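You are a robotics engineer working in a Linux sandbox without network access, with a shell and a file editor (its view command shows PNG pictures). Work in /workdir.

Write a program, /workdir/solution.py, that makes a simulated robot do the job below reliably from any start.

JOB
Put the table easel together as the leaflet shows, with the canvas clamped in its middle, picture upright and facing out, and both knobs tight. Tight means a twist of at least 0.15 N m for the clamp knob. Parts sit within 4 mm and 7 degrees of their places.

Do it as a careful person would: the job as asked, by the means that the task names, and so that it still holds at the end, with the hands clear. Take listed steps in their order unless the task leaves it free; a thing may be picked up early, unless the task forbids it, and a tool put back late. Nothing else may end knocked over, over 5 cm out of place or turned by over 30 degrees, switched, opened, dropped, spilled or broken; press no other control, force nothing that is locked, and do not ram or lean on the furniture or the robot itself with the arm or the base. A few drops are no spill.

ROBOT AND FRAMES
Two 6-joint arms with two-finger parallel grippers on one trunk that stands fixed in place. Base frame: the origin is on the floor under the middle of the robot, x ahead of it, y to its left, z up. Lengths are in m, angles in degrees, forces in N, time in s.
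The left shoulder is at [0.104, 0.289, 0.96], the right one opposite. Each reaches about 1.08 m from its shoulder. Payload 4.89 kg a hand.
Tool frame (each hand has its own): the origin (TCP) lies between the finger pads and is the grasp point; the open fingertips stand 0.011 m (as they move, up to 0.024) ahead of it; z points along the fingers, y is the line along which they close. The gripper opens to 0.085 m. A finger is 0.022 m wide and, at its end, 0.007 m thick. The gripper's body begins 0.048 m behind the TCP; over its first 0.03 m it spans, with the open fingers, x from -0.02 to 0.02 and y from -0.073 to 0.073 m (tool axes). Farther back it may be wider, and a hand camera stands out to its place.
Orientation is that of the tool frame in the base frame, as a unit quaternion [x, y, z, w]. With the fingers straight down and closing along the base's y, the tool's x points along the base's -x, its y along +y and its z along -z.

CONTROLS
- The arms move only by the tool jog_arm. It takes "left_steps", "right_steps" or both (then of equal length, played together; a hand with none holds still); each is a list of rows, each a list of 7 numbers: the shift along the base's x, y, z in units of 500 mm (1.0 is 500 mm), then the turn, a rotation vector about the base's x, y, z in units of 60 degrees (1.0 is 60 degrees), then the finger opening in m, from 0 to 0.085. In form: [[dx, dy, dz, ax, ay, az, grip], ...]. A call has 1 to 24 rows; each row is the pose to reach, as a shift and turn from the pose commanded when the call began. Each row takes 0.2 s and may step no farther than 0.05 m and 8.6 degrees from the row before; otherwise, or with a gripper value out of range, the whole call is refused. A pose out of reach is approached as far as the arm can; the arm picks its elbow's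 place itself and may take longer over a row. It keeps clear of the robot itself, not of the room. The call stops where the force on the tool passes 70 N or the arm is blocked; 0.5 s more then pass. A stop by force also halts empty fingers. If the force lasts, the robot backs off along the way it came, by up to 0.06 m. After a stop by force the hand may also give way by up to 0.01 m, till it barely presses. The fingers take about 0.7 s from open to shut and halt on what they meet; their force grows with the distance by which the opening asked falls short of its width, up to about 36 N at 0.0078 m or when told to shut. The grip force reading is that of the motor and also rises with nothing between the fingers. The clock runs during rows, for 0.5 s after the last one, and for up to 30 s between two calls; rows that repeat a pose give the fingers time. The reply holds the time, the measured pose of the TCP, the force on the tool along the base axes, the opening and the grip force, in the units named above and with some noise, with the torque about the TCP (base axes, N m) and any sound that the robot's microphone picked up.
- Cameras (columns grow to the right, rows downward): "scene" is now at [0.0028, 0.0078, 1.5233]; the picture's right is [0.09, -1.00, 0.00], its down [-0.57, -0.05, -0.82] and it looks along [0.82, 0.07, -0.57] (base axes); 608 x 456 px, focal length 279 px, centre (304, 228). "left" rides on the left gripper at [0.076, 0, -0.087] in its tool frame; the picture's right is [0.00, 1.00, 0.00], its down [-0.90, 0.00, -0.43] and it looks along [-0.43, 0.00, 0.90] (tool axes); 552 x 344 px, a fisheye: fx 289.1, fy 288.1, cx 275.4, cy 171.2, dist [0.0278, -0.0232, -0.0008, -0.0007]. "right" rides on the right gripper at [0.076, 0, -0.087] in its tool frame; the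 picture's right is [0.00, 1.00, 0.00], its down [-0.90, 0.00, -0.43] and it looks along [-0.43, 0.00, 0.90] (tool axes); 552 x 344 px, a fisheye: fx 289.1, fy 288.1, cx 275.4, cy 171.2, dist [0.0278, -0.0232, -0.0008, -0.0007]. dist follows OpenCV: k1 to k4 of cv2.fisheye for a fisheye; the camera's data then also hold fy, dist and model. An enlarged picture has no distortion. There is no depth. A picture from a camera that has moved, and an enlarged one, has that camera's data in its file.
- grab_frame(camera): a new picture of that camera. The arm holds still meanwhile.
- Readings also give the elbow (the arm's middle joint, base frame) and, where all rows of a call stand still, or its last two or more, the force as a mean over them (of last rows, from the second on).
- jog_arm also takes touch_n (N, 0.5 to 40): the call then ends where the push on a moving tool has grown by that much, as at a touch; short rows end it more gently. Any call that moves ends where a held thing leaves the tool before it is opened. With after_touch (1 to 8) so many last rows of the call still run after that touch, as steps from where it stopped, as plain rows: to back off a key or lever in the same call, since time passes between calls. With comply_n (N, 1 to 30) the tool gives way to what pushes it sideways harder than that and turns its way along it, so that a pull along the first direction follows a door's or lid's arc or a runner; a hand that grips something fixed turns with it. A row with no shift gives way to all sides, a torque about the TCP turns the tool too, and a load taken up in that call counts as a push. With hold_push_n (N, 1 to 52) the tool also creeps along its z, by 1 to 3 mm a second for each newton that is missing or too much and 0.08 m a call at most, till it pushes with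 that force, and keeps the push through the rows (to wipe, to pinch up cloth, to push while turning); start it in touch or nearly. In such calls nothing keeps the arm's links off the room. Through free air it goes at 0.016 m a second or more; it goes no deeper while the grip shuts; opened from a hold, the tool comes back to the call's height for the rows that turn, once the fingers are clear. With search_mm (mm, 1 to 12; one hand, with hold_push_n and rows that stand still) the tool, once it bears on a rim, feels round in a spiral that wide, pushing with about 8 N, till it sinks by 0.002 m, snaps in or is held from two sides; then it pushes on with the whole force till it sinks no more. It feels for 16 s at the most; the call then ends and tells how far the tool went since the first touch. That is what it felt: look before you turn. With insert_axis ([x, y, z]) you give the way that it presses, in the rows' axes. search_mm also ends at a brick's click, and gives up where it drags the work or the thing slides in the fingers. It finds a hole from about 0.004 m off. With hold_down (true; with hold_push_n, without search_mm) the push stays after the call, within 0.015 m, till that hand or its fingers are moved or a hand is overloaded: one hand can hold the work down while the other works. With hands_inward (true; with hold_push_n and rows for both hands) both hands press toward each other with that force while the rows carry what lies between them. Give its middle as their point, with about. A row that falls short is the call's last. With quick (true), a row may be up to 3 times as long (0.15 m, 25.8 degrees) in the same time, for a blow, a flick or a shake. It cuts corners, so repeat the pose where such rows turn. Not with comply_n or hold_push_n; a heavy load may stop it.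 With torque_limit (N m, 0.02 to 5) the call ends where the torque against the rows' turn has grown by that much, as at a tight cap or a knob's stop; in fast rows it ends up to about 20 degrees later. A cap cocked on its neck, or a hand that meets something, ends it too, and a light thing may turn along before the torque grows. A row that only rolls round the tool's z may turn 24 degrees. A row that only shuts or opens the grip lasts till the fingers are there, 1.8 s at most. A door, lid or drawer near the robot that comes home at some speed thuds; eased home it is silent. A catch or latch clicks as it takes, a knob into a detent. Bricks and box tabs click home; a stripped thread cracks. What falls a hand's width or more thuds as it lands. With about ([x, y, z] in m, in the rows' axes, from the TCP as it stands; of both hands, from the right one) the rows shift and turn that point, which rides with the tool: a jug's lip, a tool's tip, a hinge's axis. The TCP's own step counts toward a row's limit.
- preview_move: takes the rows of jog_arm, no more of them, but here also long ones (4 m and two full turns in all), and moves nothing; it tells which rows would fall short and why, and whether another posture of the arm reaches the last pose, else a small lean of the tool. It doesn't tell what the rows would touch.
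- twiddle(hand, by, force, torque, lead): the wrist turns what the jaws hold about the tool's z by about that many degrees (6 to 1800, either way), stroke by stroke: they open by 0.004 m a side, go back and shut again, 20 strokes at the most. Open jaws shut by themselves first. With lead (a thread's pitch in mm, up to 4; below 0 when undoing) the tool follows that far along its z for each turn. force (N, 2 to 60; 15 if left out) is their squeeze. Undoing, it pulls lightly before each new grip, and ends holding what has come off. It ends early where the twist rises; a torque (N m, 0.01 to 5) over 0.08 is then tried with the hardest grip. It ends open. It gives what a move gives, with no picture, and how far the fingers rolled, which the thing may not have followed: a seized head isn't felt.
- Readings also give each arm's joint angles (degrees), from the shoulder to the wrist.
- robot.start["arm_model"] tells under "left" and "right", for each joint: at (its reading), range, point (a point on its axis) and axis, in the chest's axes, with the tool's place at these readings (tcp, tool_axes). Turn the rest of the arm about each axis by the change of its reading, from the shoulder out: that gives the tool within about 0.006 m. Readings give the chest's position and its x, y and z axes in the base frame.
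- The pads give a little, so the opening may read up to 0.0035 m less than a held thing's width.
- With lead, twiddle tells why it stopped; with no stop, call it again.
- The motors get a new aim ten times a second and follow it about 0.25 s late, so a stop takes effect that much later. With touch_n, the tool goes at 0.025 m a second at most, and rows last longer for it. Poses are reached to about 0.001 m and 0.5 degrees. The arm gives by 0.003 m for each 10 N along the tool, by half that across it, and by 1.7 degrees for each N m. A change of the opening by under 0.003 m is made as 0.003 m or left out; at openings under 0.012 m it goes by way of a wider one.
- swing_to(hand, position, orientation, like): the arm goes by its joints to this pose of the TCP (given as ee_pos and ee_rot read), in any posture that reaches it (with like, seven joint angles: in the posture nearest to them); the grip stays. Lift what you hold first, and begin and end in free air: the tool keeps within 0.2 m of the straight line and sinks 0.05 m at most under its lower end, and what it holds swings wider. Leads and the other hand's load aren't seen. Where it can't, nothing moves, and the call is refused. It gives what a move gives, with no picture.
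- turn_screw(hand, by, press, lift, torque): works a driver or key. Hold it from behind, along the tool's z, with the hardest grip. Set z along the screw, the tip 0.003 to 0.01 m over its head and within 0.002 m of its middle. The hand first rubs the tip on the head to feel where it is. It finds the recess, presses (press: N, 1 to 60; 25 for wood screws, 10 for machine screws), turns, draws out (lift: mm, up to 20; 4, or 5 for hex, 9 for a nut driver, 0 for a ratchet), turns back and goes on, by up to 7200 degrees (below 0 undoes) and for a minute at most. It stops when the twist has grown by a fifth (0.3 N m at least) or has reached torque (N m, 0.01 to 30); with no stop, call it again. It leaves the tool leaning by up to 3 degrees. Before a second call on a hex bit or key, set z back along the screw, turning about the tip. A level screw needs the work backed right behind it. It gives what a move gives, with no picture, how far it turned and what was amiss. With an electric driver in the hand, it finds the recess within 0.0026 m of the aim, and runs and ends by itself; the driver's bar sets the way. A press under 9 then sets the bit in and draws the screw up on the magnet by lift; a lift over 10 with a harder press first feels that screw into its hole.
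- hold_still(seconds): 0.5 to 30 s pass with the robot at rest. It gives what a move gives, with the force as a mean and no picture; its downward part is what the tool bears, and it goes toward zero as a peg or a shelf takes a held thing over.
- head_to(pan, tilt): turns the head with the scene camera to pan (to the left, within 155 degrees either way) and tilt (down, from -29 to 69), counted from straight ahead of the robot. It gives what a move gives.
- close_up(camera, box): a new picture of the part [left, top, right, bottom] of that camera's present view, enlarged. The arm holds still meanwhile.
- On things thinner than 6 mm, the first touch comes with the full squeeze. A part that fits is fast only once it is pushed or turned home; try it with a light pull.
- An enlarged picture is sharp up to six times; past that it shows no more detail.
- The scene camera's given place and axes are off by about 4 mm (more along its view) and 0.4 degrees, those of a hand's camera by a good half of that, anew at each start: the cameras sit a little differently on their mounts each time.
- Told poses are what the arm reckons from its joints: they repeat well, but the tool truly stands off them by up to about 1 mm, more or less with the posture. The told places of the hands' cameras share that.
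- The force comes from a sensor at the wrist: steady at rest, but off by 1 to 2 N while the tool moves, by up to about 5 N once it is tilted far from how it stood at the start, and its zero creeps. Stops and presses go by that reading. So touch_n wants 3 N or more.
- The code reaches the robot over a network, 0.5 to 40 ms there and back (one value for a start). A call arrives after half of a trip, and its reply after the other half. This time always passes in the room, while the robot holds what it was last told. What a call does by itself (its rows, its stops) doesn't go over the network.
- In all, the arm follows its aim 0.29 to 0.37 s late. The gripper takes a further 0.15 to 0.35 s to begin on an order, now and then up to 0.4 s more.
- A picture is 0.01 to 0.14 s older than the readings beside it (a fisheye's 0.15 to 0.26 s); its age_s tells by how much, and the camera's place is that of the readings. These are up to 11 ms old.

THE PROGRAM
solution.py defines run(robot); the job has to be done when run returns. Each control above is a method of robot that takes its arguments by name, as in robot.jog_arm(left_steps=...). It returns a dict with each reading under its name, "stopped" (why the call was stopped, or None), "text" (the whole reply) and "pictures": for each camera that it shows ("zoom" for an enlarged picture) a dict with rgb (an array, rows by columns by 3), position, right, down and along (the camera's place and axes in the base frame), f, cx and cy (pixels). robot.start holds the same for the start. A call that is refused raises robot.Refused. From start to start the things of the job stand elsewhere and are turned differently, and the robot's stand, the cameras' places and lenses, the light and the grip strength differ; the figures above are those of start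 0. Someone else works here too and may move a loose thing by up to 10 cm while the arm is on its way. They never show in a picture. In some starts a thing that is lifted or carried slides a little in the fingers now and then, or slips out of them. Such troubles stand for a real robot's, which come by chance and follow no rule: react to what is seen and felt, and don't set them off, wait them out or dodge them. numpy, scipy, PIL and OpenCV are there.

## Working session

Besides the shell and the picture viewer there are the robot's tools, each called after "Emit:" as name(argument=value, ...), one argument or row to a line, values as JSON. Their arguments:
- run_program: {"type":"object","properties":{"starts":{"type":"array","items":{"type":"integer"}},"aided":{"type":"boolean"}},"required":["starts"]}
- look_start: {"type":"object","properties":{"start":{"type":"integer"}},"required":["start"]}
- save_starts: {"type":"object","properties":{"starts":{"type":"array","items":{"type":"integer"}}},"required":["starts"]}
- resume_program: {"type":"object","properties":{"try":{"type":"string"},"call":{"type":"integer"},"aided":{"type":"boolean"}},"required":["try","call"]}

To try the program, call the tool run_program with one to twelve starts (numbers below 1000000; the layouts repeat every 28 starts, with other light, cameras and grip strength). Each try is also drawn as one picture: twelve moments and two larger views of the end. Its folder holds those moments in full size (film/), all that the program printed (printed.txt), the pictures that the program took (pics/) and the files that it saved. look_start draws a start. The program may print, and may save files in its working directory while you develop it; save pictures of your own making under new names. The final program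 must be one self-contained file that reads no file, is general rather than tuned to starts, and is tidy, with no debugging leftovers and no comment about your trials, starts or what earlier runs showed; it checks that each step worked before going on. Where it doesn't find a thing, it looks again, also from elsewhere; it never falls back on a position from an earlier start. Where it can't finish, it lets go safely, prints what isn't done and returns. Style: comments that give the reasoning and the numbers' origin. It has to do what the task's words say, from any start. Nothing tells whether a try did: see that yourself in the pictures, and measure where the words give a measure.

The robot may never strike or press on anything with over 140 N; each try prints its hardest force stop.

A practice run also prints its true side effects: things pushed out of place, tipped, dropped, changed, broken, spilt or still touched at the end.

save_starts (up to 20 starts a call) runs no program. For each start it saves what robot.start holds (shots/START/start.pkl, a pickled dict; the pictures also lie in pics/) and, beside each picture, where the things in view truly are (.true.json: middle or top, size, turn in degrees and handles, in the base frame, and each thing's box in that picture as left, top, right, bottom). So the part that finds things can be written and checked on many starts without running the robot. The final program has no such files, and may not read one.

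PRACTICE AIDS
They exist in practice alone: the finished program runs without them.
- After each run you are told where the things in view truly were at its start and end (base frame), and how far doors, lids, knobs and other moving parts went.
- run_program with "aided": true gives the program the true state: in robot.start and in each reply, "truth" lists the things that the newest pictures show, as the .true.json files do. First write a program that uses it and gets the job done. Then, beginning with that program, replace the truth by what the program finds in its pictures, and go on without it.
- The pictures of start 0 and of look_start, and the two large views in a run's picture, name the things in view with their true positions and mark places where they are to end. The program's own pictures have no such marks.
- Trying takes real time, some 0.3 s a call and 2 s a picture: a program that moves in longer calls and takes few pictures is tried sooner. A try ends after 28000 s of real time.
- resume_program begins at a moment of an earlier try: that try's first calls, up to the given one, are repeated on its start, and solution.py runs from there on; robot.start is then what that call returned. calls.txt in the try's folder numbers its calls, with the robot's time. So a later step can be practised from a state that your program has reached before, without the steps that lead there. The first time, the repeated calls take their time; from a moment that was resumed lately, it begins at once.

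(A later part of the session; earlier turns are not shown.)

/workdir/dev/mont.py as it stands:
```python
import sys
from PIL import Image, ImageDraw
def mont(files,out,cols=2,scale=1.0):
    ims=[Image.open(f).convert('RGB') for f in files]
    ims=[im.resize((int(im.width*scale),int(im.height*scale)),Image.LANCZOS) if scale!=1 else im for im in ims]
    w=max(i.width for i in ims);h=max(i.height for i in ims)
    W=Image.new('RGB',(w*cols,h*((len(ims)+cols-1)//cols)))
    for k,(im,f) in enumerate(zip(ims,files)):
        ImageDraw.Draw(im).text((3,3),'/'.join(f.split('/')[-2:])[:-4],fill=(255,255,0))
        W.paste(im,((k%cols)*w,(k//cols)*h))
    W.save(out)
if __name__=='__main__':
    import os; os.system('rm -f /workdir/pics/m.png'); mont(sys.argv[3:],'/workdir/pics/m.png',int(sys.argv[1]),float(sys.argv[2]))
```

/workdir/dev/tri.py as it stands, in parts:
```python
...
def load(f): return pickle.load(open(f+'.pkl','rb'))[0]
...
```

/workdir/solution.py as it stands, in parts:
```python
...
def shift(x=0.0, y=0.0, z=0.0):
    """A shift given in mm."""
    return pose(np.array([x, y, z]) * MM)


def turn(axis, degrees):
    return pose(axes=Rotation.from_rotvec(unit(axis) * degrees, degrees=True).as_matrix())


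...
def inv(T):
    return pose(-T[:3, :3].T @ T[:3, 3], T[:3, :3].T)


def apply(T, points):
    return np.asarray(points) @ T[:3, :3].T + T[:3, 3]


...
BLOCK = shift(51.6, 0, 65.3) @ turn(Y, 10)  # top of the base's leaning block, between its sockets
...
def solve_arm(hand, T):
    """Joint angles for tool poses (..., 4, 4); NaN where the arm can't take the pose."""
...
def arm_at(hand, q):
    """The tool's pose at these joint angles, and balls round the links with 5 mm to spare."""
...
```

```bash
cd /workdir/dev && cat s7_handle.py dbg.py t1.py t2.py build.py
```

```text
# ---------------------------------------------------------------------------
# Taking parts up and passing them from hand to hand
#
# The easel is too far away for a hand to come at it from above, so the flat
# parts must be held from the front, by faces on which they lie. The hands pass
# each part on until one has it in a grasp that suits its place.
# ---------------------------------------------------------------------------

PLAY = 14 * MM          # how much wider than a part the fingers open round it
STANDOFFS = (0, 0.015, 0.03, 0.05)      # places on a hand's straight way in, m from the grasp


class Grasp:
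    """A pinch, and the tool's pose in the part's frame."""

    def __init__(self, pinch, tool, cost=0.0):
        self.pinch, self.tool, self.cost = pinch, tool, cost

    def opening(self):
        return round(min(WIDE_OPEN, self.pinch.width + PLAY), 3)

    def balls(self, standoffs=(0,), opening=None):
        """The open hand, in the part's frame."""
        return np.vstack([placed_balls(self.tool @ pose(-standoff * Z),
                                       hand_balls(opening or self.opening()))
                          for standoff in standoffs])

    def turned(self, twin):
        """The same grasp on a part that is turned into itself."""
        return Grasp(self.pinch, twin @ self.tool, self.cost)


def grasp_at(pinch, spot, approach, closing, bite, cost=0.0):
    """The grasp whose fingertips reach bite mm past spot (mm), coming along approach."""
    tool = frame(np.array(spot) * MM, approach, closing)
    return Grasp(pinch, tool @ pose((bite * MM - fingertip(pinch.width)) * Z), cost)


@functools.lru_cache(maxsize=None)
def all_grasps(kind):
    """Grasps all over a kind of part, the surest first."""
    grasps, reach = [], np.linalg.norm(kind.corners - kind.middle, axis=1).max()
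    for pinch in kind.pinches:
        tip, half = fingertip(pinch.width), pinch.size / 2
        face = np.array(list(itertools.product(np.arange(-half[0] + MM, half[0], 2 * MM), (0,),
                                               np.arange(-half[1] + MM, half[1], 2 * MM))))
        inset = np.maximum(half - 7 * MM, 0)
        spots = [np.linspace(-h, h, 1 + 2 * round(h / (15 * MM))) if h > 7.5 * MM else (0,)
                 for h in inset]
        centre = apply(inv(pinch.at), kind.middle)
        for x, z, lean, bite in itertools.product(*spots, range(0, 360, 15), (4, 8, 13)):
            tool = pose((x, 0, z)) @ turn(Y, lean) @ pose((bite * MM - tip) * Z)
            local = apply(inv(tool), face)
            touched = face[(np.abs(local[:, 0]) < 11 * MM) & (local[:, 2] < tip)
                           & (local[:, 2] > tip - 36 * MM)]
            # A wide patch of contact near the part's middle holds it best against turning.
            patch = np.linalg.norm(touched - touched.mean(0), axis=1).mean()
            lever = np.hypot(*(touched.mean(0) - centre)[::2])
            depth = tip - apply(inv(tool), touched.mean(0))[2]
            cost = (0.2 * reach + 0.5 * lever) / (4 * patch) + 4 * MM / depth
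            for roll in (0, 180):
                grasp = Grasp(pinch, pinch.at @ tool @ turn(Z, roll), cost)
                shut = grasp.balls(opening=round(pinch.width, 4) + 4 * MM)
                if kind.solids.clearance(shut) > 1.5 * MM:
                    grasps.append(grasp)
    return sorted(grasps, key=lambda grasp: grasp.cost)


def side_by_side(one, other):
    """Whether two hands can hold a part at once, and each come and go."""
    return (angle(one.tool[:3, 2], other.tool[:3, 2]) > 55
            and ball_clearance(one.balls(), other.balls(STANDOFFS)) > 3 * MM
            and ball_clearance(one.balls(STANDOFFS), other.balls()) > 3 * MM)


def meeting(rig, part, grasps, count=6000):
    """Where to hold a part for both hands to have it by these grasps, or None.

    That is low over the front of the board, so that a part that slips stays on the table.
    """
    places = np.tile(np.eye(4), (count, 1, 1))
    places[:, :3, :3] = Rotation.random(count, random_state=rig.random).as_matrix()
    spots = rig.random.uniform((-0.11, -0.3, 0.09), (-0.02, 0.05, 0.22), (count, 3))
    places[:, :3, 3] = apply(rig.board.place, spots) - places[:, :3, :3] @ part.kind.middle
    joints = {hand: solve_arm(hand, places @ grasp.tool) for hand, grasp in grasps.items()}
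    costs = 10 * spots[:, 2] + (1 - places[:, 2, 2])
    for hand, grasp in grasps.items():
        costs += strain(joints[hand]) + strain(solve_arm(hand, places @ grasp.tool @ shift(z=-50)))
    solids = rig.solids(but=[part])
    for i in in_order(costs, 150):
        links = [arm_at(hand, joints[hand][i])[1] for hand in grasps]
        hands = [placed_balls(places[i], grasp.balls((0, 0.05))) for grasp in grasps.values()]
        if (solids.clearance(np.vstack([*links, *hands, placed_balls(places[i], part.kind.balls)]))
                > 25 * MM and ball_clearance(links[0], np.vstack([links[1], hands[1]])) > 25 * MM
                and ball_clearance(links[1], hands[0]) > 25 * MM):
            return places[i]
    return None


def relay(rig, part, hand, grasp, wanted, passes):
    """The first of so many passes that bring a held part into a wanted grasp: (grasp, place)."""
    taker = OTHER[hand]
    tries = 0
    for option in wanted[taker] if passes == 1 else all_grasps(part.kind)[:2500]:
        if not side_by_side(grasp, option):
            continue
        if passes == 1 or relay(rig, part, taker, option, wanted, passes - 1):
            place = meeting(rig, part, {hand: grasp, taker: option})
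            if place is not None:
                return option, place
        tries += 1
        if tries > (10 if passes == 1 else 150):
            break
    return None


def ways_in(rig, part, hand, grasp, solids):
    """Room that the hand has at a grasp on a lying part, and the direction to come in from."""
    tool = part.place @ grasp.tool
    ways = [unit(Z - share * tool[:3, 2]) for share in (0, 1, 100)]
    for way in ways:
        tools = [moved(tool, way * standoff) for standoff in STANDOFFS] + [moved(tool, 0.04 * Z)]
        joints = solve_arm(hand, np.array(tools))
        if np.isnan(joints).any():
            continue
        fingers = np.vstack([placed_balls(T, hand_balls(opening)) for T, opening in
                             [(T, grasp.opening()) for T in tools] + [(tool, grasp.pinch.width)]])
        room = solids.clearance(fingers)
        own = placed_balls(inv(part.place), fingers[:len(fingers) * 4 // 6])
        if (room > 1.5 * MM and part.kind.solids.clearance(own) > 1.5 * MM
                and solids.clearance(arm_at(hand, joints[0])[1]) > 5 * MM):
            return room, way
    return None


def pick_options(rig, part, hand, grasps, most):
    """The best of these grasps that the hand can take where the part lies: (cost, grasp, way)."""
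    if not grasps:
        return []
    tools = part.place @ np.array([grasp.tool for grasp in grasps])
    costs = strain(solve_arm(hand, tools)) + [grasp.cost for grasp in grasps]
    # No finger can get under a part, and no hand can come up from below.
    costs[(np.abs(tools[:, 2, 1]) > 0.6) | (tools[:, 2, 2] > 0.05)] = np.inf
    solids, options = rig.solids(but=[part]), []
    for i in in_order(costs + 0.5 * tools[:, 2, 2], 2500):
        if solids.clearance(placed_balls(part.place, grasps[i].balls())) > 1.5 * MM:
            found = ways_in(rig, part, hand, grasps[i], solids)
            if found:
                cramped = max(0, 1 - found[0] / (4 * MM))
                options.append((costs[i] + 0.5 * tools[i, 2, 2] + cramped, grasps[i], found[1]))
                if len(options) == most:
                    break
    return sorted(options, key=lambda option: option[0])


def choose_pick(rig, part, wanted):
    """Hand, grasp and way in for taking the part up, with as few passes to follow as can be."""
    direct = [(option, hand) for hand in SIDE
              for option in pick_options(rig, part, hand, wanted[hand], 5)]
    if direct:
        (_, grasp, way), hand = min(direct, key=lambda choice: choice[0][0])
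        return hand, grasp, way
    options = {hand: pick_options(rig, part, hand, all_grasps(part.kind), 40) for hand in SIDE}
    for passes in (1, 2, 3):
        for hand in SIDE:
            if wanted[OTHER[hand] if passes % 2 else hand]:
                for _, grasp, way in options[hand][:40 if passes == 1 else 4]:
                    if relay(rig, part, hand, grasp, wanted, passes):
                        return hand, grasp, way
    return None


def take(rig, hand, part, grasp):
    """Shuts the fingers on the part and checks by their opening that they have it."""
    rig.set_fingers(hand, 0)
    if not -4.5 * MM < rig.width(hand) - grasp.pinch.width < 6 * MM:
        rig.set_fingers(hand, grasp.opening())
        return False
    # The pads square the part up and centre it; only its place along them is as it was seen.
    error = inv(grasp.tool) @ inv(part.place) @ rig.tool(hand)
    slide = pose(error[:3, 3] * (1, 0, 1)) @ turn(Y, rotation_between(np.eye(4), error)[1])
    part.hand, part.grasp = hand, Grasp(grasp.pinch, grasp.tool @ slide)
    return True


def see_lying(rig, hand, part, near, mm):
    """Fits a part that lies on the table to a picture from the hand. False if it isn't there."""
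    corners = part.corners()
    view = rig.snap(hand, np.clip(np.vstack([corners + 0.012, corners - 0.012]),
                                  near - 0.11, near + 0.11))
    before = part.place
    reach = np.linalg.norm(part.kind.corners - part.kind.middle, axis=1).max()
    fit([view], [part], rig.seen(), [Doubt([part], (mm, mm, 0.7), (0.5, 0.5, mm * MM / reach * 40))])
    share, count = support([view], part, rig.seen())
    if share < 0.45 or count < 20:
        part.place = before
        return False
    return True


def pick_up(rig, part, wanted):
    choice = choose_pick(rig, part, wanted)
    if not choice:
        raise Setback(f"no grasp for the {part.kind.name}")
    hand, grasp, way = choice
    rig.park(OTHER[hand]) if crowded(rig, hand, part.place @ grasp.tool) else None
    rig.set_fingers(hand, grasp.opening())
    rig.travel(hand, moved(part.place @ grasp.tool, way * STANDOFFS[-1]))
    spot = (part.place @ grasp.tool)[:3, 3]
    if not see_lying(rig, hand, part, spot, 3):
        raise Lost(part)
    rig.glide(hand, moved(part.place @ grasp.tool, way * STANDOFFS[2]))
    if rig.glide(hand, part.place @ grasp.tool, 3, touch_n=5) or not take(rig, hand, part, grasp):
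        rig.glide(hand, moved(rig.tool(hand), way * STANDOFFS[-1]))
        raise Lost(part)
    rig.glide(hand, moved(rig.tool(hand), 0.04 * Z), 5)


def crowded(rig, hand, tool):
    """Whether the other arm stands near where this one is to go."""
    return ball_clearance(rig.body(hand, solve_arm(hand, tool)), rig.body(OTHER[hand])) < 0.08


def held_doubt(rig, part, mm, degrees):
    """A held part can slide along the pads and turn between them, and hardly otherwise."""
    pads = rig.tool(part.hand) @ pose((fingertip(part.grasp.pinch.width) - 10 * MM) * Z)
    return Doubt([part], (mm, 0.7, mm), (0.7, degrees, 0.7), pads)


def see_held(rig, part, views, mates=(), doubts=()):
    """Fits a held part, and the things that it is to meet, to the views."""
    things, world = [part, *mates], rig.seen()
    start = [(member, member.place) for member in things + views]
    results = []
    for mm, degrees in ((2, 2), (7, 9)):
        for member, place in start:
            member.place = place
        for doubt in doubts:
            doubt.step = np.zeros(6)
        fit(views, things, world, [*doubts[:1], held_doubt(rig, part, mm, degrees), *doubts[1:]])
        results.append((support(views, part, world)[0], [member.place for member, _ in start]))
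        if results[-1][0] > 0.7:
            break
    share, places = max(results, key=lambda result: result[0])
    for (member, _), place in zip(start, places):
        member.place = place
    part.grasp = Grasp(part.grasp.pinch, inv(part.place) @ rig.tool(part.hand))
    return share


def hand_over(rig, part, grasp, place):
    giver, taker = part.hand, OTHER[part.hand]
    if crowded(rig, giver, place @ part.grasp.tool):
        rig.park(taker)
    rig.travel(giver, place @ part.grasp.tool)
    rig.set_fingers(taker, grasp.opening())
    rig.travel(taker, part.place @ grasp.tool @ pose(-STANDOFFS[-1] * Z))
    views = [rig.snap(hand, np.vstack([part.corners(), cube(part.middle(), 25)]))
             for hand in (taker, giver)]
    see_held(rig, part, views, doubts=[Doubt(views[1:], 0.5, 0.1)])
    rig.glide(taker, part.place @ grasp.tool @ pose(-STANDOFFS[-1] * Z), rest=0)
    given = part.grasp
    if rig.glide(taker, part.place @ grasp.tool, 3, touch_n=5) or not take(rig, taker, part, grasp):
        rig.glide(taker, rig.tool(taker) @ pose(-STANDOFFS[-1] * Z))
        raise Setback(f"the {taker} hand didn't get the {part.kind.name}")
    rig.set_fingers(giver, given.opening())
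    rig.glide(giver, rig.aim[giver] @ pose(-STANDOFFS[-1] * Z), 10)


def suits(grasp, wanted):
    """Whether a grasp is near enough to one of those wanted."""
    gaps = (gap(grasp.tool, other.tool) for other in wanted)
    return any(distance < 6 * MM and degrees < 9 for distance, degrees in gaps)


def fetch(rig, part, wanted):
    """Brings the part into one of the grasps that are wanted for either hand."""
    if not part.hand:
        pick_up(rig, part, wanted)
    for _ in range(5):
        if suits(part.grasp, wanted[part.hand]):
            return
        steps = (relay(rig, part, part.hand, part.grasp, wanted, passes) for passes in (1, 2, 3)
                 if wanted[OTHER[part.hand] if passes % 2 else part.hand])
        step = next(filter(None, steps), None)
        if step:
            hand_over(rig, part, *step)
    raise Setback(f"the {part.kind.name} can't be brought into a useful grasp")


# ---- development only ----
import time as _time, pickle as _pickle
from PIL import Image as _Image
np.set_printoptions(suppress=True, precision=2, linewidth=200)
_n=[0]; _rig=[None]; SAVE=True
def log(*a):
    r=_rig[0]
    print(f"[{r.reading['time'] if r else 0:.0f}s c{getattr(r,'calls',0)}]",*a,flush=True)
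def rel(T,B=None):
    B=_rig[0].board.place if B is None else B
    D=inv(B)@T; return f"{(D[:3,3]*1000).round(2)} r{Rotation.from_matrix(D[:3,:3]).as_rotvec(degrees=True).round(2)}"
def overlay(view,things,world):
    im=np.ascontiguousarray((255*(view.rgb/255)**0.8).astype(np.uint8))
    for t in things:
        p,_=t.kind.shape.edges(apply(inv(t.place),view.place[:3,3])); p=apply(t.place,p)[::2]
        for u in view.project(p[view.shows(p,world)])[0]: im[int(round(u[1])),int(round(u[0]))]=(0,255,0) if not t.hand else (0,255,255)
    return im
_fit=fit
def fit(views,things,world,doubts):
    _fit(views,things,world,doubts)
    if SAVE:
        for v in views:
            if not hasattr(v,'tag'): v.tag='x'
            _Image.fromarray(overlay(v,things,world)).save(f'v{v.tag}.jpg',quality=92)
_snap=Rig.snap
def snap(self,camera,points):
    v=_snap(self,camera,points); _n[0]+=1; v.tag=f'{_n[0]:03d}_{camera}_c{self.calls}'; return v
Rig.snap=snap
class _Robot:
    def __init__(s,robot,rig): s._r=robot; s._rig=rig; s.start=robot.start; s.Refused=robot.Refused
    def __getattr__(s,name):
        f=getattr(s._r,name)
        def g(**kw):
            t=_time.time(); r=f(**kw); s._rig.calls+=1; s._rig.spent[name]=s._rig.spent.get(name,0)+_time.time()-t
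            if 'truth' in r:
                s._rig.truth=r['truth']
            if r.get('stopped'): log('STOP',name,r['stopped'][:160])
            for k in r:
                if 'sound' in k or 'hear' in k: log('SOUND',k,r[k])
            return r
        return g
_init=Rig.__init__
def init(self,robot):
    self.calls=0; self.spent={}; self.truth=robot.start.get('truth',[]); _rig[0]=self; _init(self,_Robot(robot,self))
Rig.__init__=init
def save_state(rig,name='state.pkl'):
    st=dict(board=rig.board.place,correction=rig.correction,mount=rig.mount,head=rig.head,opening=rig.opening,aim=rig.aim,calls=rig.calls,
        lenses={c:{k:(v if k!='rgb' else np.zeros(v.shape,np.uint8)) for k,v in l.items()} for c,l in rig.lenses.items()},
        things=[(t.kind.name,t.place,t.hand,None if not t.hand else (t.grasp.tool,t.kind.pinches.index(t.grasp.pinch)),t.fitted) for t in rig.things])
    _pickle.dump(st,open(name,'wb')); log('saved',name)
def load_state(robot,path):
    st=_pickle.load(open(path,'rb')); robot.start['pictures']=st['lenses']; rig=Rig(robot)
    for k in('correction','mount','head','opening','aim','calls'): setattr(rig,k,st[k])
    rig.board.place=st['board']; K={k.name:k for k in(BASE,UPRIGHT,PEG,LEDGE,CANVAS,CLAMP,RAIL,KNOB,CUP)}
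    for n,p,h,g,f in st['things']:
        t=Thing(K[n],p); t.hand=h; t.fitted=f
        if h: t.grasp=Grasp(t.kind.pinches[g[1]],g[0])
        rig.things.append(t)
    return rig
def run(robot):
    t=_time.time(); rig=Rig(robot)
    for hand in SIDE:
        rig.glide(hand, frame((0.47, SIDE[hand] * 0.5, 1.08), -Z, Y), 42)
    find_board(rig); log('board',rel(rig.board.place,np.eye(4)))
    views=calibrate(rig); log('board',rel(rig.board.place,np.eye(4)))
    for c in rig.correction: log(c,rel(rig.correction[c],np.eye(4)))
    for v in views: log(v.tag,int(v.focal),np.round([support([v],t,rig.seen())[0] for t in rig.seen()],2))
    save_state(rig); log(rig.spent,_time.time()-t,_time.process_time())
def usable(rig, part, seat, entries, grasps, hands=("left",)):
    solids = rig.solids(but=[part]); wanted={h:[] for h in SIDE}
    for hand in hands:
        for g in grasps:
            tools=np.array([seat@e@g.tool for e in entries]); q=solve_arm(hand,tools)
            c=strain(q).max()
            room=min(solids.clearance(np.vstack([placed_balls(T,hand_balls(round(g.pinch.width+0.006,3))),arm_at(hand,qq)[1]])) for T,qq in zip(tools,q)) if np.isfinite(c) else -1
            log('final',hand,g.cost,c,round(room*1000,1),q[0],q[-1])
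            if room>0.5*MM: wanted[hand].append(Grasp(g.pinch,g.tool,g.cost+c))
        wanted[hand]=sorted([g.turned(t) for g in wanted[hand] for t in part.kind.twins],key=lambda g:g.cost)
    return wanted
def run(robot):
    t=_time.time(); rig=load_state(robot,'/workdir/runs/006_start18/state.pkl')
    base=rig.things[0]
    for part,y in ((rig.things[1],-SPAN),(rig.things[2],SPAN)):
        mouth=lambda: base.place@BLOCK@shift(y=y)
        wanted=usable(rig,part,mouth(),[shift(z=-40),shift(z=30)],[grasp_at(UPRIGHT.pinches[0],(0,0,115),X,Y,10.5)])
        fetch(rig,part,wanted); log('picked',rig.width('left'),rel(part.grasp.tool,np.eye(4)))
        rig.travel('left',mouth()@shift(z=25)@part.grasp.tool)
        rig.glide('left',mouth()@shift(z=8)@part.grasp.tool)
        spot=apply(mouth(),(0,0,0.012))
        rig.watch('right',cube(apply(mouth(),(0,0,0.003)),1)*1+apply(pose(axes=mouth()[:3,:3]),cube(0*Z,1)*(9,13,0)),(0.6,0.6,-0.55))
        for k in range(3):
            views=[rig.snap('right',cube(spot,35)),rig.snap('left',apply(part.place,cube(0.075*Z,1)*(8,25,45)))]
            s=see_held(rig,part,views,[base],[Doubt(views[:1],1,0.1),Doubt(views[1:],0.5,0.1)])
            log('hover',round(s,2),support(views,base,rig.seen()),rel(part.place,mouth()),'grasp',rel(part.grasp.tool,np.eye(4)))
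            goal=mouth()@shift(z=4)
            rig.line('left',goal@inv(part.place)@rig.aim['left'],3)
            log('after',rel(part.place,mouth()))
        F0=rig.force('left')
        for z in (2,0,-2,-5,-10,-20,-30,-34,-38,-42,-46):
            now=(inv(mouth())@rig.aim['left']@inv(part.grasp.tool))[2,3]/MM
            st=rig.line('left',moved(rig.aim['left'],mouth()[:3,2]*(z-now)*MM),1,touch_n=12)
            log(z,rel(part.place,mouth()),(rig.force('left')-F0)@mouth()[:3,:3],rig.reading['left_ft_torque'])
            if st: break
        save_state(rig,f'state{y}.pkl')
        rig.play('left',[rig.aim['left']]*8,hold_push_n=30,insert_axis=(-mouth()[:3,2]).tolist(),search_mm=3); log(rig.reading['text'][-700:])
        log(z,rel(part.place,mouth()),(rig.force('left')-F0)@mouth()[:3,:3])
        rig.aim['left']=rig.tool('left'); part.hand=None; rig.set_fingers('left',0.036)
        rig.glide('left',rig.tool('left')@shift(z=-50))
        views=[rig.snap('right',cube(spot,60)),rig.snap('scene',part.corners())]
        fit(views,[base,part],rig.seen(),[Doubt(views[:1],1,0.1),Doubt(views[1:],0.5,0.05),Doubt([part],(0.5,0.5,3),(1,1,1),mouth())])
        log('seated',rel(part.place,mouth()),support(views,part,rig.seen()))
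    save_state(rig); log(rig.spent,_time.time()-t,_time.process_time())
import sys,glob
parts=sorted(glob.glob('/workdir/dev/s[0-9]*_*.py'))+['/workdir/dev/'+f for f in sys.argv[1:]]
open('/workdir/solution.py','w').write(''.join(open(p).read() for p in parts))
```

```bash
cd /workdir/dev && python3 build.py dbg.py t2.py && ls /workdir/runs /workdir/runs/006_start18
```

```text
/workdir/runs:
001_start0
004_start0
005_start0
006_start18

/workdir/runs/006_start18:
calls.txt
film
film.png
pics
printed.txt
solution.py
state.pkl
v001_scene_c6.jpg
v002_left_c8.jpg
v003_left_c10.jpg
v004_left_c12.jpg
v005_left_c14.jpg
v006_right_c17.jpg
v007_right_c19.jpg
v008_right_c21.jpg
v009_right_c23.jpg
v010_scene_c25.jpg
```

Emit:
resume_program(
  try="006_start18",
  call=25,
  aided=true,
)

```text
start 18: the program ran to its end; ended at 174 s after 73 calls; force stops 0; side effects: none; picture: runs/007_start18/film.png
truly, at the start (base frame, m): easel upright middle [0.885, 0.306, 0.757], turned -90.0 degrees; ledge peg middle [0.765, 0.151, 0.768], turned -90.0 degrees; easel upright middle [0.885, 0.246, 0.757], turned -90.0 degrees; ledge peg middle [0.765, 0.051, 0.768], turned -90.0 degrees; easel ledge middle [0.855, 0.377, 0.753], turned 0.0 degrees; painted canvas middle [0.995, -0.179, 0.807], turned -90.0 degrees; canvas clamp middle [0.85, -0.125, 0.75], turned -138.0 degrees; easel top rail middle [0.855, 0.466, 0.748], turned 0.0 degrees; rinsing cup middle [0.769, -0.291, 0.763], turned 63.0 degrees; clamp knob middle [0.96, -0.046, 0.75], turned -110.0 degrees; clamp knob middle [0.823, -0.232, 0.75], turned -15.0 degrees; manikin hand middle [0.855, -0.384, 0.764], turned -90.0 degrees; manikin waist middle [0.773, -0.479, 0.751], turned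 -90.0 degrees; manikin forearm middle [0.855, -0.449, 0.77], turned -90.0 degrees
truly, at the end (base frame, m): easel upright middle [0.959, 0.154, 0.916], turned -90.0 degrees; ledge peg middle [0.767, 0.149, 0.768], turned -88.0 degrees; easel upright middle [0.959, 0.044, 0.916], turned -90.0 degrees; ledge peg middle [0.766, 0.05, 0.768], turned -90.0 degrees; easel ledge middle [0.856, 0.377, 0.753], turned 0.0 degrees; painted canvas middle [0.996, -0.18, 0.807], turned -90.0 degrees; canvas clamp middle [0.851, -0.125, 0.75], turned -138.0 degrees; easel top rail middle [0.856, 0.465, 0.748], turned 0.0 degrees; rinsing cup middle [0.77, -0.292, 0.763], turned 63.0 degrees; clamp knob middle [0.961, -0.047, 0.75], turned -110.0 degrees; clamp knob middle [0.824, -0.233, 0.75], turned -15.0 degrees; easel base middle [0.923, 0.099, 0.776], turned -90.0 degrees; easel parts board middle [0.886, 0.1, 0.75], turned -90.0 degrees; easel leaflet middle [1.158, 0.298, 0.863], turned -91.0 degrees
06  0.07  0.05] grasp [-14.13  -1.76 112.28] r[-0.11 89.97  0.06]
[149s c81] after [-0.61 -0.31  3.93] r[ 0.03  0.07 -0.02]
[149s c83] hover 0.93 (np.float64(0.9135637621356214), 306) [-0.26 -0.47  3.82] r[-0.08  0.11  0.18] grasp [-14.58  -1.76 112.38] r[ 0.13 89.92 -0.01]
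[150s c84] after [-0.44  0.43  3.69] r[-0.08  0.11  0.18]
[150s c86] hover 0.78 (np.float64(0.9122635410922402), 305) [-0.79  0.16  4.01] r[-0.03 -0.13  0.13] grasp [-13.76  -1.42 112.12] r[ 0.06 90.16 -0.01]
[152s c87] after [ 0.1  -0.57  4.08] r[ 0.01  0.03 -0.35]
[154s c88] 2 [ 0.65 -0.37  1.53] r[ 0.01  0.03 -0.35] [-0.31  0.1   0.05] [0.0, -0.01, -0.2]
[155s c89] 0 [ 0.99 -0.13  1.56] r[-0.08 -0.29 -0.28] [-0.37 -0.4   3.29] [-0.02, -0.05, -0.17]
[157s c90] -2 [ 0.91 -0.08  1.53] r[ 0.01 -0.45 -0.35] [-0.33 -0.09  6.54] [0.01, -0.17, -0.18]
[159s c91] -5 [ 1.2  -0.23  1.56] r[-0.08 -0.7  -0.28] [-1.6   0.21 10.89] [0.0, -0.14, -0.21]
[161s c92] -10 [ 1.39 -0.34  1.45] r[-0.08 -1.35 -0.28] [-1.92  0.12 18.45] [0.02, -0.25, -0.2]
[161s c93] STOP jog_arm stopped in row 10 (left hand): the force on the tool changed by as much as was asked; the commanded pose now lies on the row's line, as far along as the tool go
[163s c93] -20 [ 2.85 -0.11  0.75] r[-0.15 -2.32 -0.37] [-1.62 -0.1   2.86] [-0.01, 0.05, -0.2]
[163s c93] saved state55.pkl
[163s c94] STOP jog_arm stopped in row 8 (left hand): the arm was blocked (forearm on something outside); the commanded pose is now the measured one
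[170s c94] : [0.48, -0.32, -0.31]
right_grip_width: 0.0852
right_grasp_force: 0.2
right_joint angles: [12.7, 66.2, 0.0, 51.0, 157.7, 50.3, 60.5]
right_elbow: [0.4379, -0.3281, 1.1309]
left joints allow a turn about the tool's z of: [170.0, -170.0]
the left tool went since the first touch: [-0.0079, -0.001, -0.0398]
the left forearm leant on something, up to 80 N
chest position: [-0.0021, -0.0004, 0.9599]
chest axes: [[1.0, 0.0001, 0.0023], [-0.0001, 1.0, 0.0003], [-0.0023, -0.0003, 1.0]]
head pan, tilt: [10.1, 42.1]
hardest press of base, trunk or arm so far: 82 N
stops so far: 2
stopped in row 8 (left hand): the arm was blocked (forearm on something outside); the commanded pose is now the measured one
[170s c94] -20 [  5.33  -1.33 -39.5 ] r[-0.18 -4.19 -0.04] [ 4.68 -0.69  3.97]
[174s c98] seated [  1.31   0.47 -39.4 ] r[ 0.24 -0.1   1.29] (np.float64(0.7730113679065282), 351)
[174s c98] saved state.pkl
[174s c98] {'jog_arm': 172.8853349685669, 'close_up': 23.673045873641968} 206.98978114128113 9.251680655
```

```bash
cd /workdir/runs/007_start18 && cut -c1-260 printed.txt | grep -v '^right_\|^chest\|^head\|^left_'; ls
```

```text
[50s c25] final left 0.0 0.0 4.2 [ 19.93  73.68  56.22 209.33 109.62   3.51] [ 19.62  68.32  55.84 203.61 109.31   3.45]
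[64s c32] picked 0.022 [-13.37   0.   114.59] r[ 0. 90.  0.]
[80s c39] hover 0.91 (np.float64(0.8981415429776901), 483) [2.52 0.66 9.89] r[ 0.13 -0.36 -0.36] grasp [-14.86  -0.62 113.24] r[-0.18 90.23  0.02]
[82s c40] after [-0.18 -0.13  3.58] r[-0.08  0.22  0.11]
[82s c42] hover 0.92 (np.float64(0.8951436320121097), 454) [-0.09 -0.11 -0.02] r[-0.06  0.19  0.16] grasp [-14.9   -0.59 116.85] r[-0.16 90.25 -0.03]
[84s c43] after [-0.62 -0.21  4.04] r[-0.06  0.1   0.16]
[84s c45] hover 0.91 (np.float64(0.9000597248567284), 455) [-0.77 -0.26  0.43] r[-0.07  0.15  0.05] grasp [-14.86  -0.59 120.45] r[-0.23 90.2   0.07]
[86s c46] after [0.86 0.11 4.01] r[ 0.01 -0.33 -0.03]
[88s c47] 2 [1.35 0.31 1.76] r[ 0.01 -0.33 -0.03] [-0.18  0.2   0.47] [-0.01, -0.06, -0.21]
[90s c48] 0 [ 0.88  0.2  -0.15] r[ 0.01 -0.33 -0.03] [-0.24  0.    0.77] [0.0, -0.03, -0.18]
[91s c49] -2 [ 1.02  0.   -1.54] r[ 0.01 -0.33 -0.03] [-0.14  0.2   0.79] [-0.01, -0.02, -0.21]
[93s c50] -5 [ 0.66 -0.1  -5.26] r[ 0.01 -0.33 -0.03] [-0.07  0.1   1.  ] [0.0, 0.02, -0.2]
[95s c51] -10 [ 0.03  0.05 -9.7 ] r[ 0.1  -0.01 -0.1 ] [-0.86  0.2   0.26] [-0.01, 0.06, -0.22]
[98s c52] -20 [  0.93  -0.22 -19.82] r[ 0.01 -0.17 -0.03] [-0.95  0.    1.36] [0.0, 0.05, -0.17]
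[102s c53] -30 [  1.1   -0.03 -28.03] r[ 0.01 -0.33 -0.03] [-0.37  0.1   0.95] [0.01, 0.04, -0.19]
[103s c54] -34 [  0.78  -0.51 -28.3 ] r[-0.06 -0.49 -0.11] [-0.1   0.    0.59] [0.01, -0.04, -0.18]
[106s c55] -38 [  0.87  -0.38 -28.32] r[-0.15 -0.81 -0.04] [ 0.47 -0.4   0.79] [0.02, -0.06, -0.12]
[108s c56] -42 [  1.08  -0.38 -28.8 ] r[-0.15 -1.06 -0.04] [ 0.22 -0.1   1.05] [0.03, 0.0, -0.13]
[110s c57] -46 [  1.33  -0.46 -29.38] r[-0.22 -1.23 -0.13] [-0.17  0.    0.98] [0.07, 0.01, -0.1]
[110s c57] saved state-55.pkl
[110s c58] STOP jog_arm stopped in row 8 (left hand): the arm was blocked (forearm on something outside); the commanded pose is now the measured one
[112s c58] 2]
left joints allow a turn about the tool's z of: [170.0, -170.0]
the left tool went since the first touch: [0.0003, -0.0008, 0.0015]
the left forearm leant on something, up to 83 N
hardest press of base, trunk or arm so far: 82 N
stops so far: 1
stopped in row 8 (left hand): the arm was blocked (forearm on something outside); the commanded pose is now the measured one
[112s c58] -46 [  1.5   -0.89 -27.66] r[-0.13 -1.87 -0.2 ] [ 0.33  1.4  -3.6 ]
[116s c62] seated [  0.24  -0.05 -35.91] r[0.05 0.31 0.56] (np.float64(0.818636860248739), 341)
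[116s c62] final left 0.0 0.0 28.8 [ 11.28  68.29  69.27 217.41 101.1    1.9 ] [ 11.09  62.49  68.94 211.29 100.92   1.86]
[134s c71] picked 0.022 [-14.63   0.   115.19] r[ 0.   90.04  0.  ]
[146s c80] hover 0.93 (np.float64(0.9139964213566606), 332) [-0.32  1.75 11.49] r[-0.06  0.07  0.05] grasp [-14.13  -1.76 112.28] r[-0.11 89.97  0.06]
[149s c81] after [-0.61 -0.31  3.93] r[ 0.03  0.07 -0.02]
[149s c83] hover 0.93 (np.float64(0.9135637621356214), 306) [-0.26 -0.47  3.82] r[-0.08  0.11  0.18] grasp [-14.58  -1.76 112.38] r[ 0.13 89.92 -0.01]
[150s c84] after [-0.44  0.43  3.69] r[-0.08  0.11  0.18]
[150s c86] hover 0.78 (np.float64(0.9122635410922402), 305) [-0.79  0.16  4.01] r[-0.03 -0.13  0.13] grasp [-13.76  -1.42 112.12] r[ 0.06 90.16 -0.01]
[152s c87] after [ 0.1  -0.57  4.08] r[ 0.01  0.03 -0.35]
[154s c88] 2 [ 0.65 -0.37  1.53] r[ 0.01  0.03 -0.35] [-0.31  0.1   0.05] [0.0, -0.01, -0.2]
[155s c89] 0 [ 0.99 -0.13  1.56] r[-0.08 -0.29 -0.28] [-0.37 -0.4   3.29] [-0.02, -0.05, -0.17]
[157s c90] -2 [ 0.91 -0.08  1.53] r[ 0.01 -0.45 -0.35] [-0.33 -0.09  6.54] [0.01, -0.17, -0.18]
[159s c91] -5 [ 1.2  -0.23  1.56] r[-0.08 -0.7  -0.28] [-1.6   0.21 10.89] [0.0, -0.14, -0.21]
[161s c92] -10 [ 1.39 -0.34  1.45] r[-0.08 -1.35 -0.28] [-1.92  0.12 18.45] [0.02, -0.25, -0.2]
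[161s c93] STOP jog_arm stopped in row 10 (left hand): the force on the tool changed by as much as was asked; the commanded pose now lies on the row's line, as far along as the tool go
[163s c93] -20 [ 2.85 -0.11  0.75] r[-0.15 -2.32 -0.37] [-1.62 -0.1   2.86] [-0.01, 0.05, -0.2]
[163s c93] saved state55.pkl
[163s c94] STOP jog_arm stopped in row 8 (left hand): the arm was blocked (forearm on something outside); the commanded pose is now the measured one
[170s c94] : [0.48, -0.32, -0.31]
left joints allow a turn about the tool's z of: [170.0, -170.0]
the left tool went since the first touch: [-0.0079, -0.001, -0.0398]
the left forearm leant on something, up to 80 N
hardest press of base, trunk or arm so far: 82 N
stops so far: 2
stopped in row 8 (left hand): the arm was blocked (forearm on something outside); the commanded pose is now the measured one
[170s c94] -20 [  5.33  -1.33 -39.5 ] r[-0.18 -4.19 -0.04] [ 4.68 -0.69  3.97]
[174s c98] seated [  1.31   0.47 -39.4 ] r[ 0.24 -0.1   1.29] (np.float64(0.7730113679065282), 351)
[174s c98] saved state.pkl
[174s c98] {'jog_arm': 172.8853349685669, 'close_up': 23.673045873641968} 206.98978114128113 9.251680655
calls.txt
film
film.png
pics
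printed.txt
solution.py
state-55.pkl
state.pkl
state55.pkl
v001_left_c28.jpg
v002_right_c38.jpg
v003_left_c39.jpg
v004_right_c41.jpg
v005_left_c42.jpg
v006_right_c44.jpg
v007_left_c45.jpg
v008_right_c61.jpg
v009_scene_c62.jpg
v010_left_c67.jpg
v011_right_c79.jpg
v012_left_c80.jpg
v013_right_c82.jpg
v014_left_c83.jpg
v015_right_c85.jpg
v016_left_c86.jpg
v017_right_c97.jpg
v018_scene_c98.jpg
```

View /workdir/runs/007_start18/film.png

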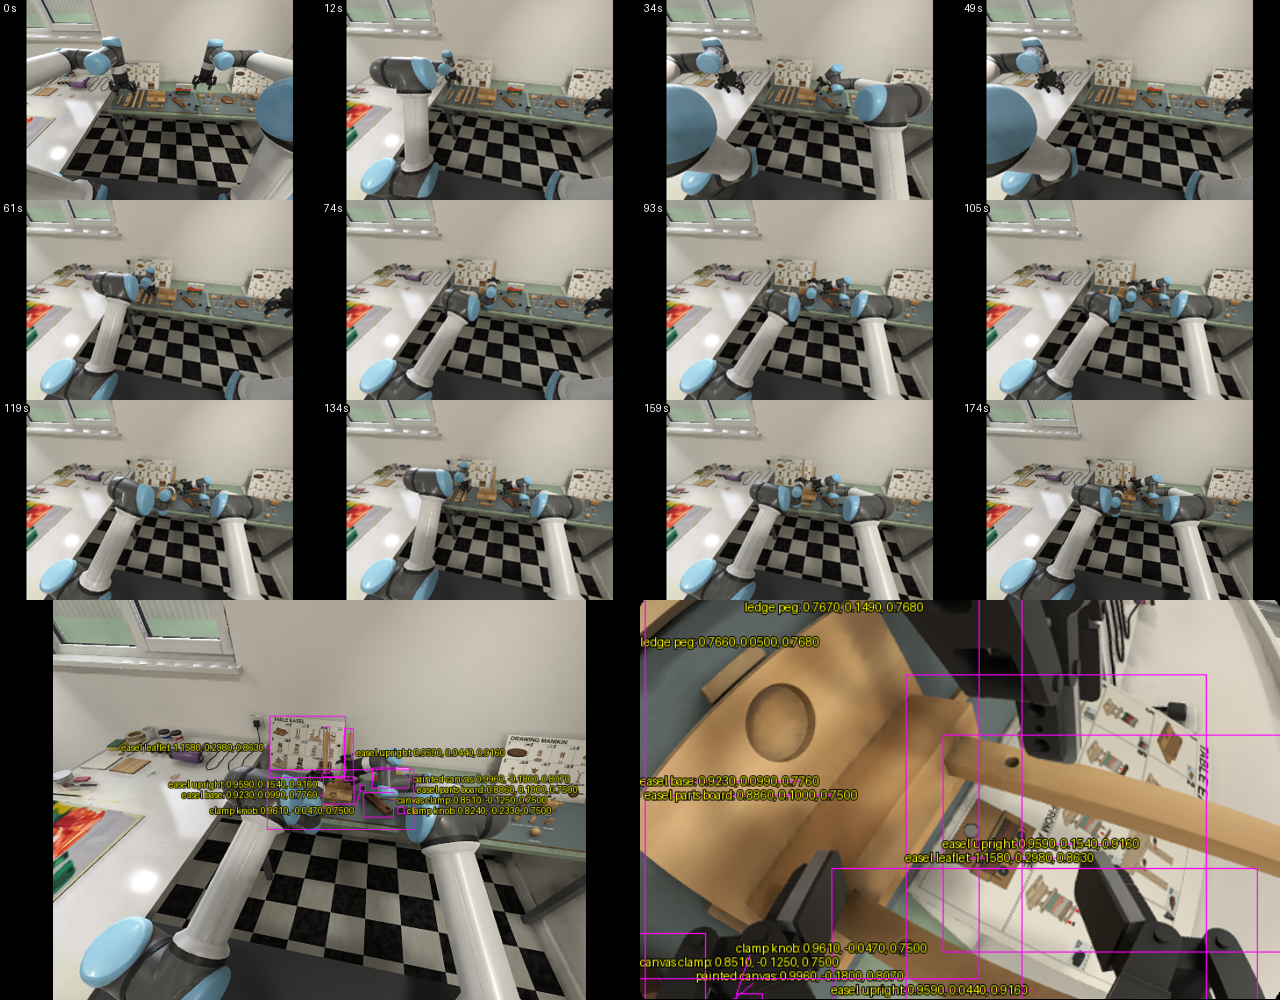

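```bash
cd /workdir/runs/007_start18 && ls film pics | head -80; cat calls.txt | sed -n 50,62p | cut -c1-200; cd /workdir/dev; cat > q1.py <<'E'
import sys; sys.path.insert(0,'/workdir')
from solution import *
import pickle
for f in ('state-55.pkl','state55.pkl','state.pkl'):
    st=pickle.load(open('/workdir/runs/007_start18/'+f,'rb'))
    B=st['board']; print(f,B[:3,3])
B=st['board']; base=st['things'][0][1]
for y,h,rot in ((-55,92.1,0),(55,72.6,-4.19)):
    T=base@BLOCK@shift(y=y)@shift(-14.8+1,0,h)@turn(Y,90+rot)
    q=solve_arm('left',T); print(q)
    _,b=arm_at('left',q); print((np.column_stack([apply(inv(B),b[:,:3]),b[:,3]])*1000).round(0)[6:])
E
python3 q1.py
```

```text
film:
00_0s.png
01_12s.png
02_34s.png
03_49s.png
04_61s.png
05_74s.png
06_93s.png
07_105s.png
08_119s.png
09_134s.png
10_159s.png
11_174s.png

pics:
033_zoom.json
033_zoom.png
037_zoom.json
037_zoom.png
051_zoom.json
051_zoom.png
052_zoom.json
052_zoom.png
054_zoom.json
054_zoom.png
055_zoom.json
055_zoom.png
057_zoom.json
057_zoom.png
058_zoom.json
058_zoom.png
079_zoom.json
079_zoom.png
080_zoom.json
080_zoom.png
086_zoom.json
086_zoom.png
101_zoom.json
101_zoom.png
102_zoom.json
102_zoom.png
104_zoom.json
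104_zoom.png
105_zoom.json
105_zoom.png
108_zoom.json
108_zoom.png
109_zoom.json
109_zoom.png
122_zoom.json
122_zoom.png
123_zoom.json
123_zoom.png
50 92.9 s jog_arm
51 95.2 s jog_arm
52 98.4 s jog_arm
53 101.6 s jog_arm
54 103.4 s jog_arm
55 105.5 s jog_arm
56 107.5 s jog_arm
57 109.5 s jog_arm
58 112.0 s jog_arm
59 114.2 s jog_arm
60 115.8 s jog_arm
61 115.8 s close_up
62 115.9 s close_up
state-55.pkl [0.89 0.1  0.74]
state55.pkl [0.89 0.1  0.74]
state.pkl [0.89 0.1  0.74]
[ 19.86  72.27  56.34 208.05 109.55   3.49]
[[-444.  181.  347.   52.]
 [-412.  170.  319.   52.]
 [-380.  158.  292.   52.]
 [-348.  147.  265.   52.]
 [-316.  135.  238.   52.]
 [-284.  123.  211.   52.]
 [-252.  112.  183.   52.]
 [-220.  100.  156.   52.]
 [-188.   89.  129.   52.]
 [-156.   77.  102.   52.]
 [-149.   96.  102.   47.]
 [-162.   60.  102.   47.]
 [-176.   24.  102.   47.]
 [-189.  -13.  102.   47.]
 [-202.  -49.  102.   47.]
 [-206.  -47.   78.   47.]
 [-199.  -50.  119.   47.]
 [-192.  -52.  159.   47.]
 [-184.  -55.  200.   47.]
 [-209.  -55.  205.   45.]
 [-174.  -55.  199.   45.]
 [-140.  -55.  193.   45.]
 [-106.  -55.  187.   45.]]
[ 11.32  70.98  67.04 222.15 101.26   1.08]
[[-431.  240.  356.   52.]
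 [-402.  234.  323.   52.]
 [-374.  229.  291.   52.]
 [-345.  223.  258.   52.]
 [-317.  217.  226.   52.]
 [-288.  211.  194.   52.]
 [-260.  206.  161.   52.]
 [-231.  200.  129.   52.]
 [-203.  194.   96.   52.]
 [-174.  188.   64.   52.]
 [-170.  208.   64.   47.]
 [-178.  170.   64.   47.]
 [-185.  132.   64.   47.]
 [-193.   95.   64.   47.]
 [-200.   57.   64.   47.]
 [-203.   57.   39.   47.]
 [-199.   57.   81.   47.]
 [-194.   56.  122.   47.]
 [-190.   55.  164.   47.]
 [-215.   55.  166.   45.]
 [-180.   55.  163.   45.]
 [-145.   55.  159.   45.]
 [-111.   55.  156.   45.]]
```

```bash
cd /workdir/runs/007_start18 && python3 ../../dev/mont.py 3 0.8 v001* v002* v003* v004* v005* v006* v008* v009* v011*
```

```text
(no output)
```

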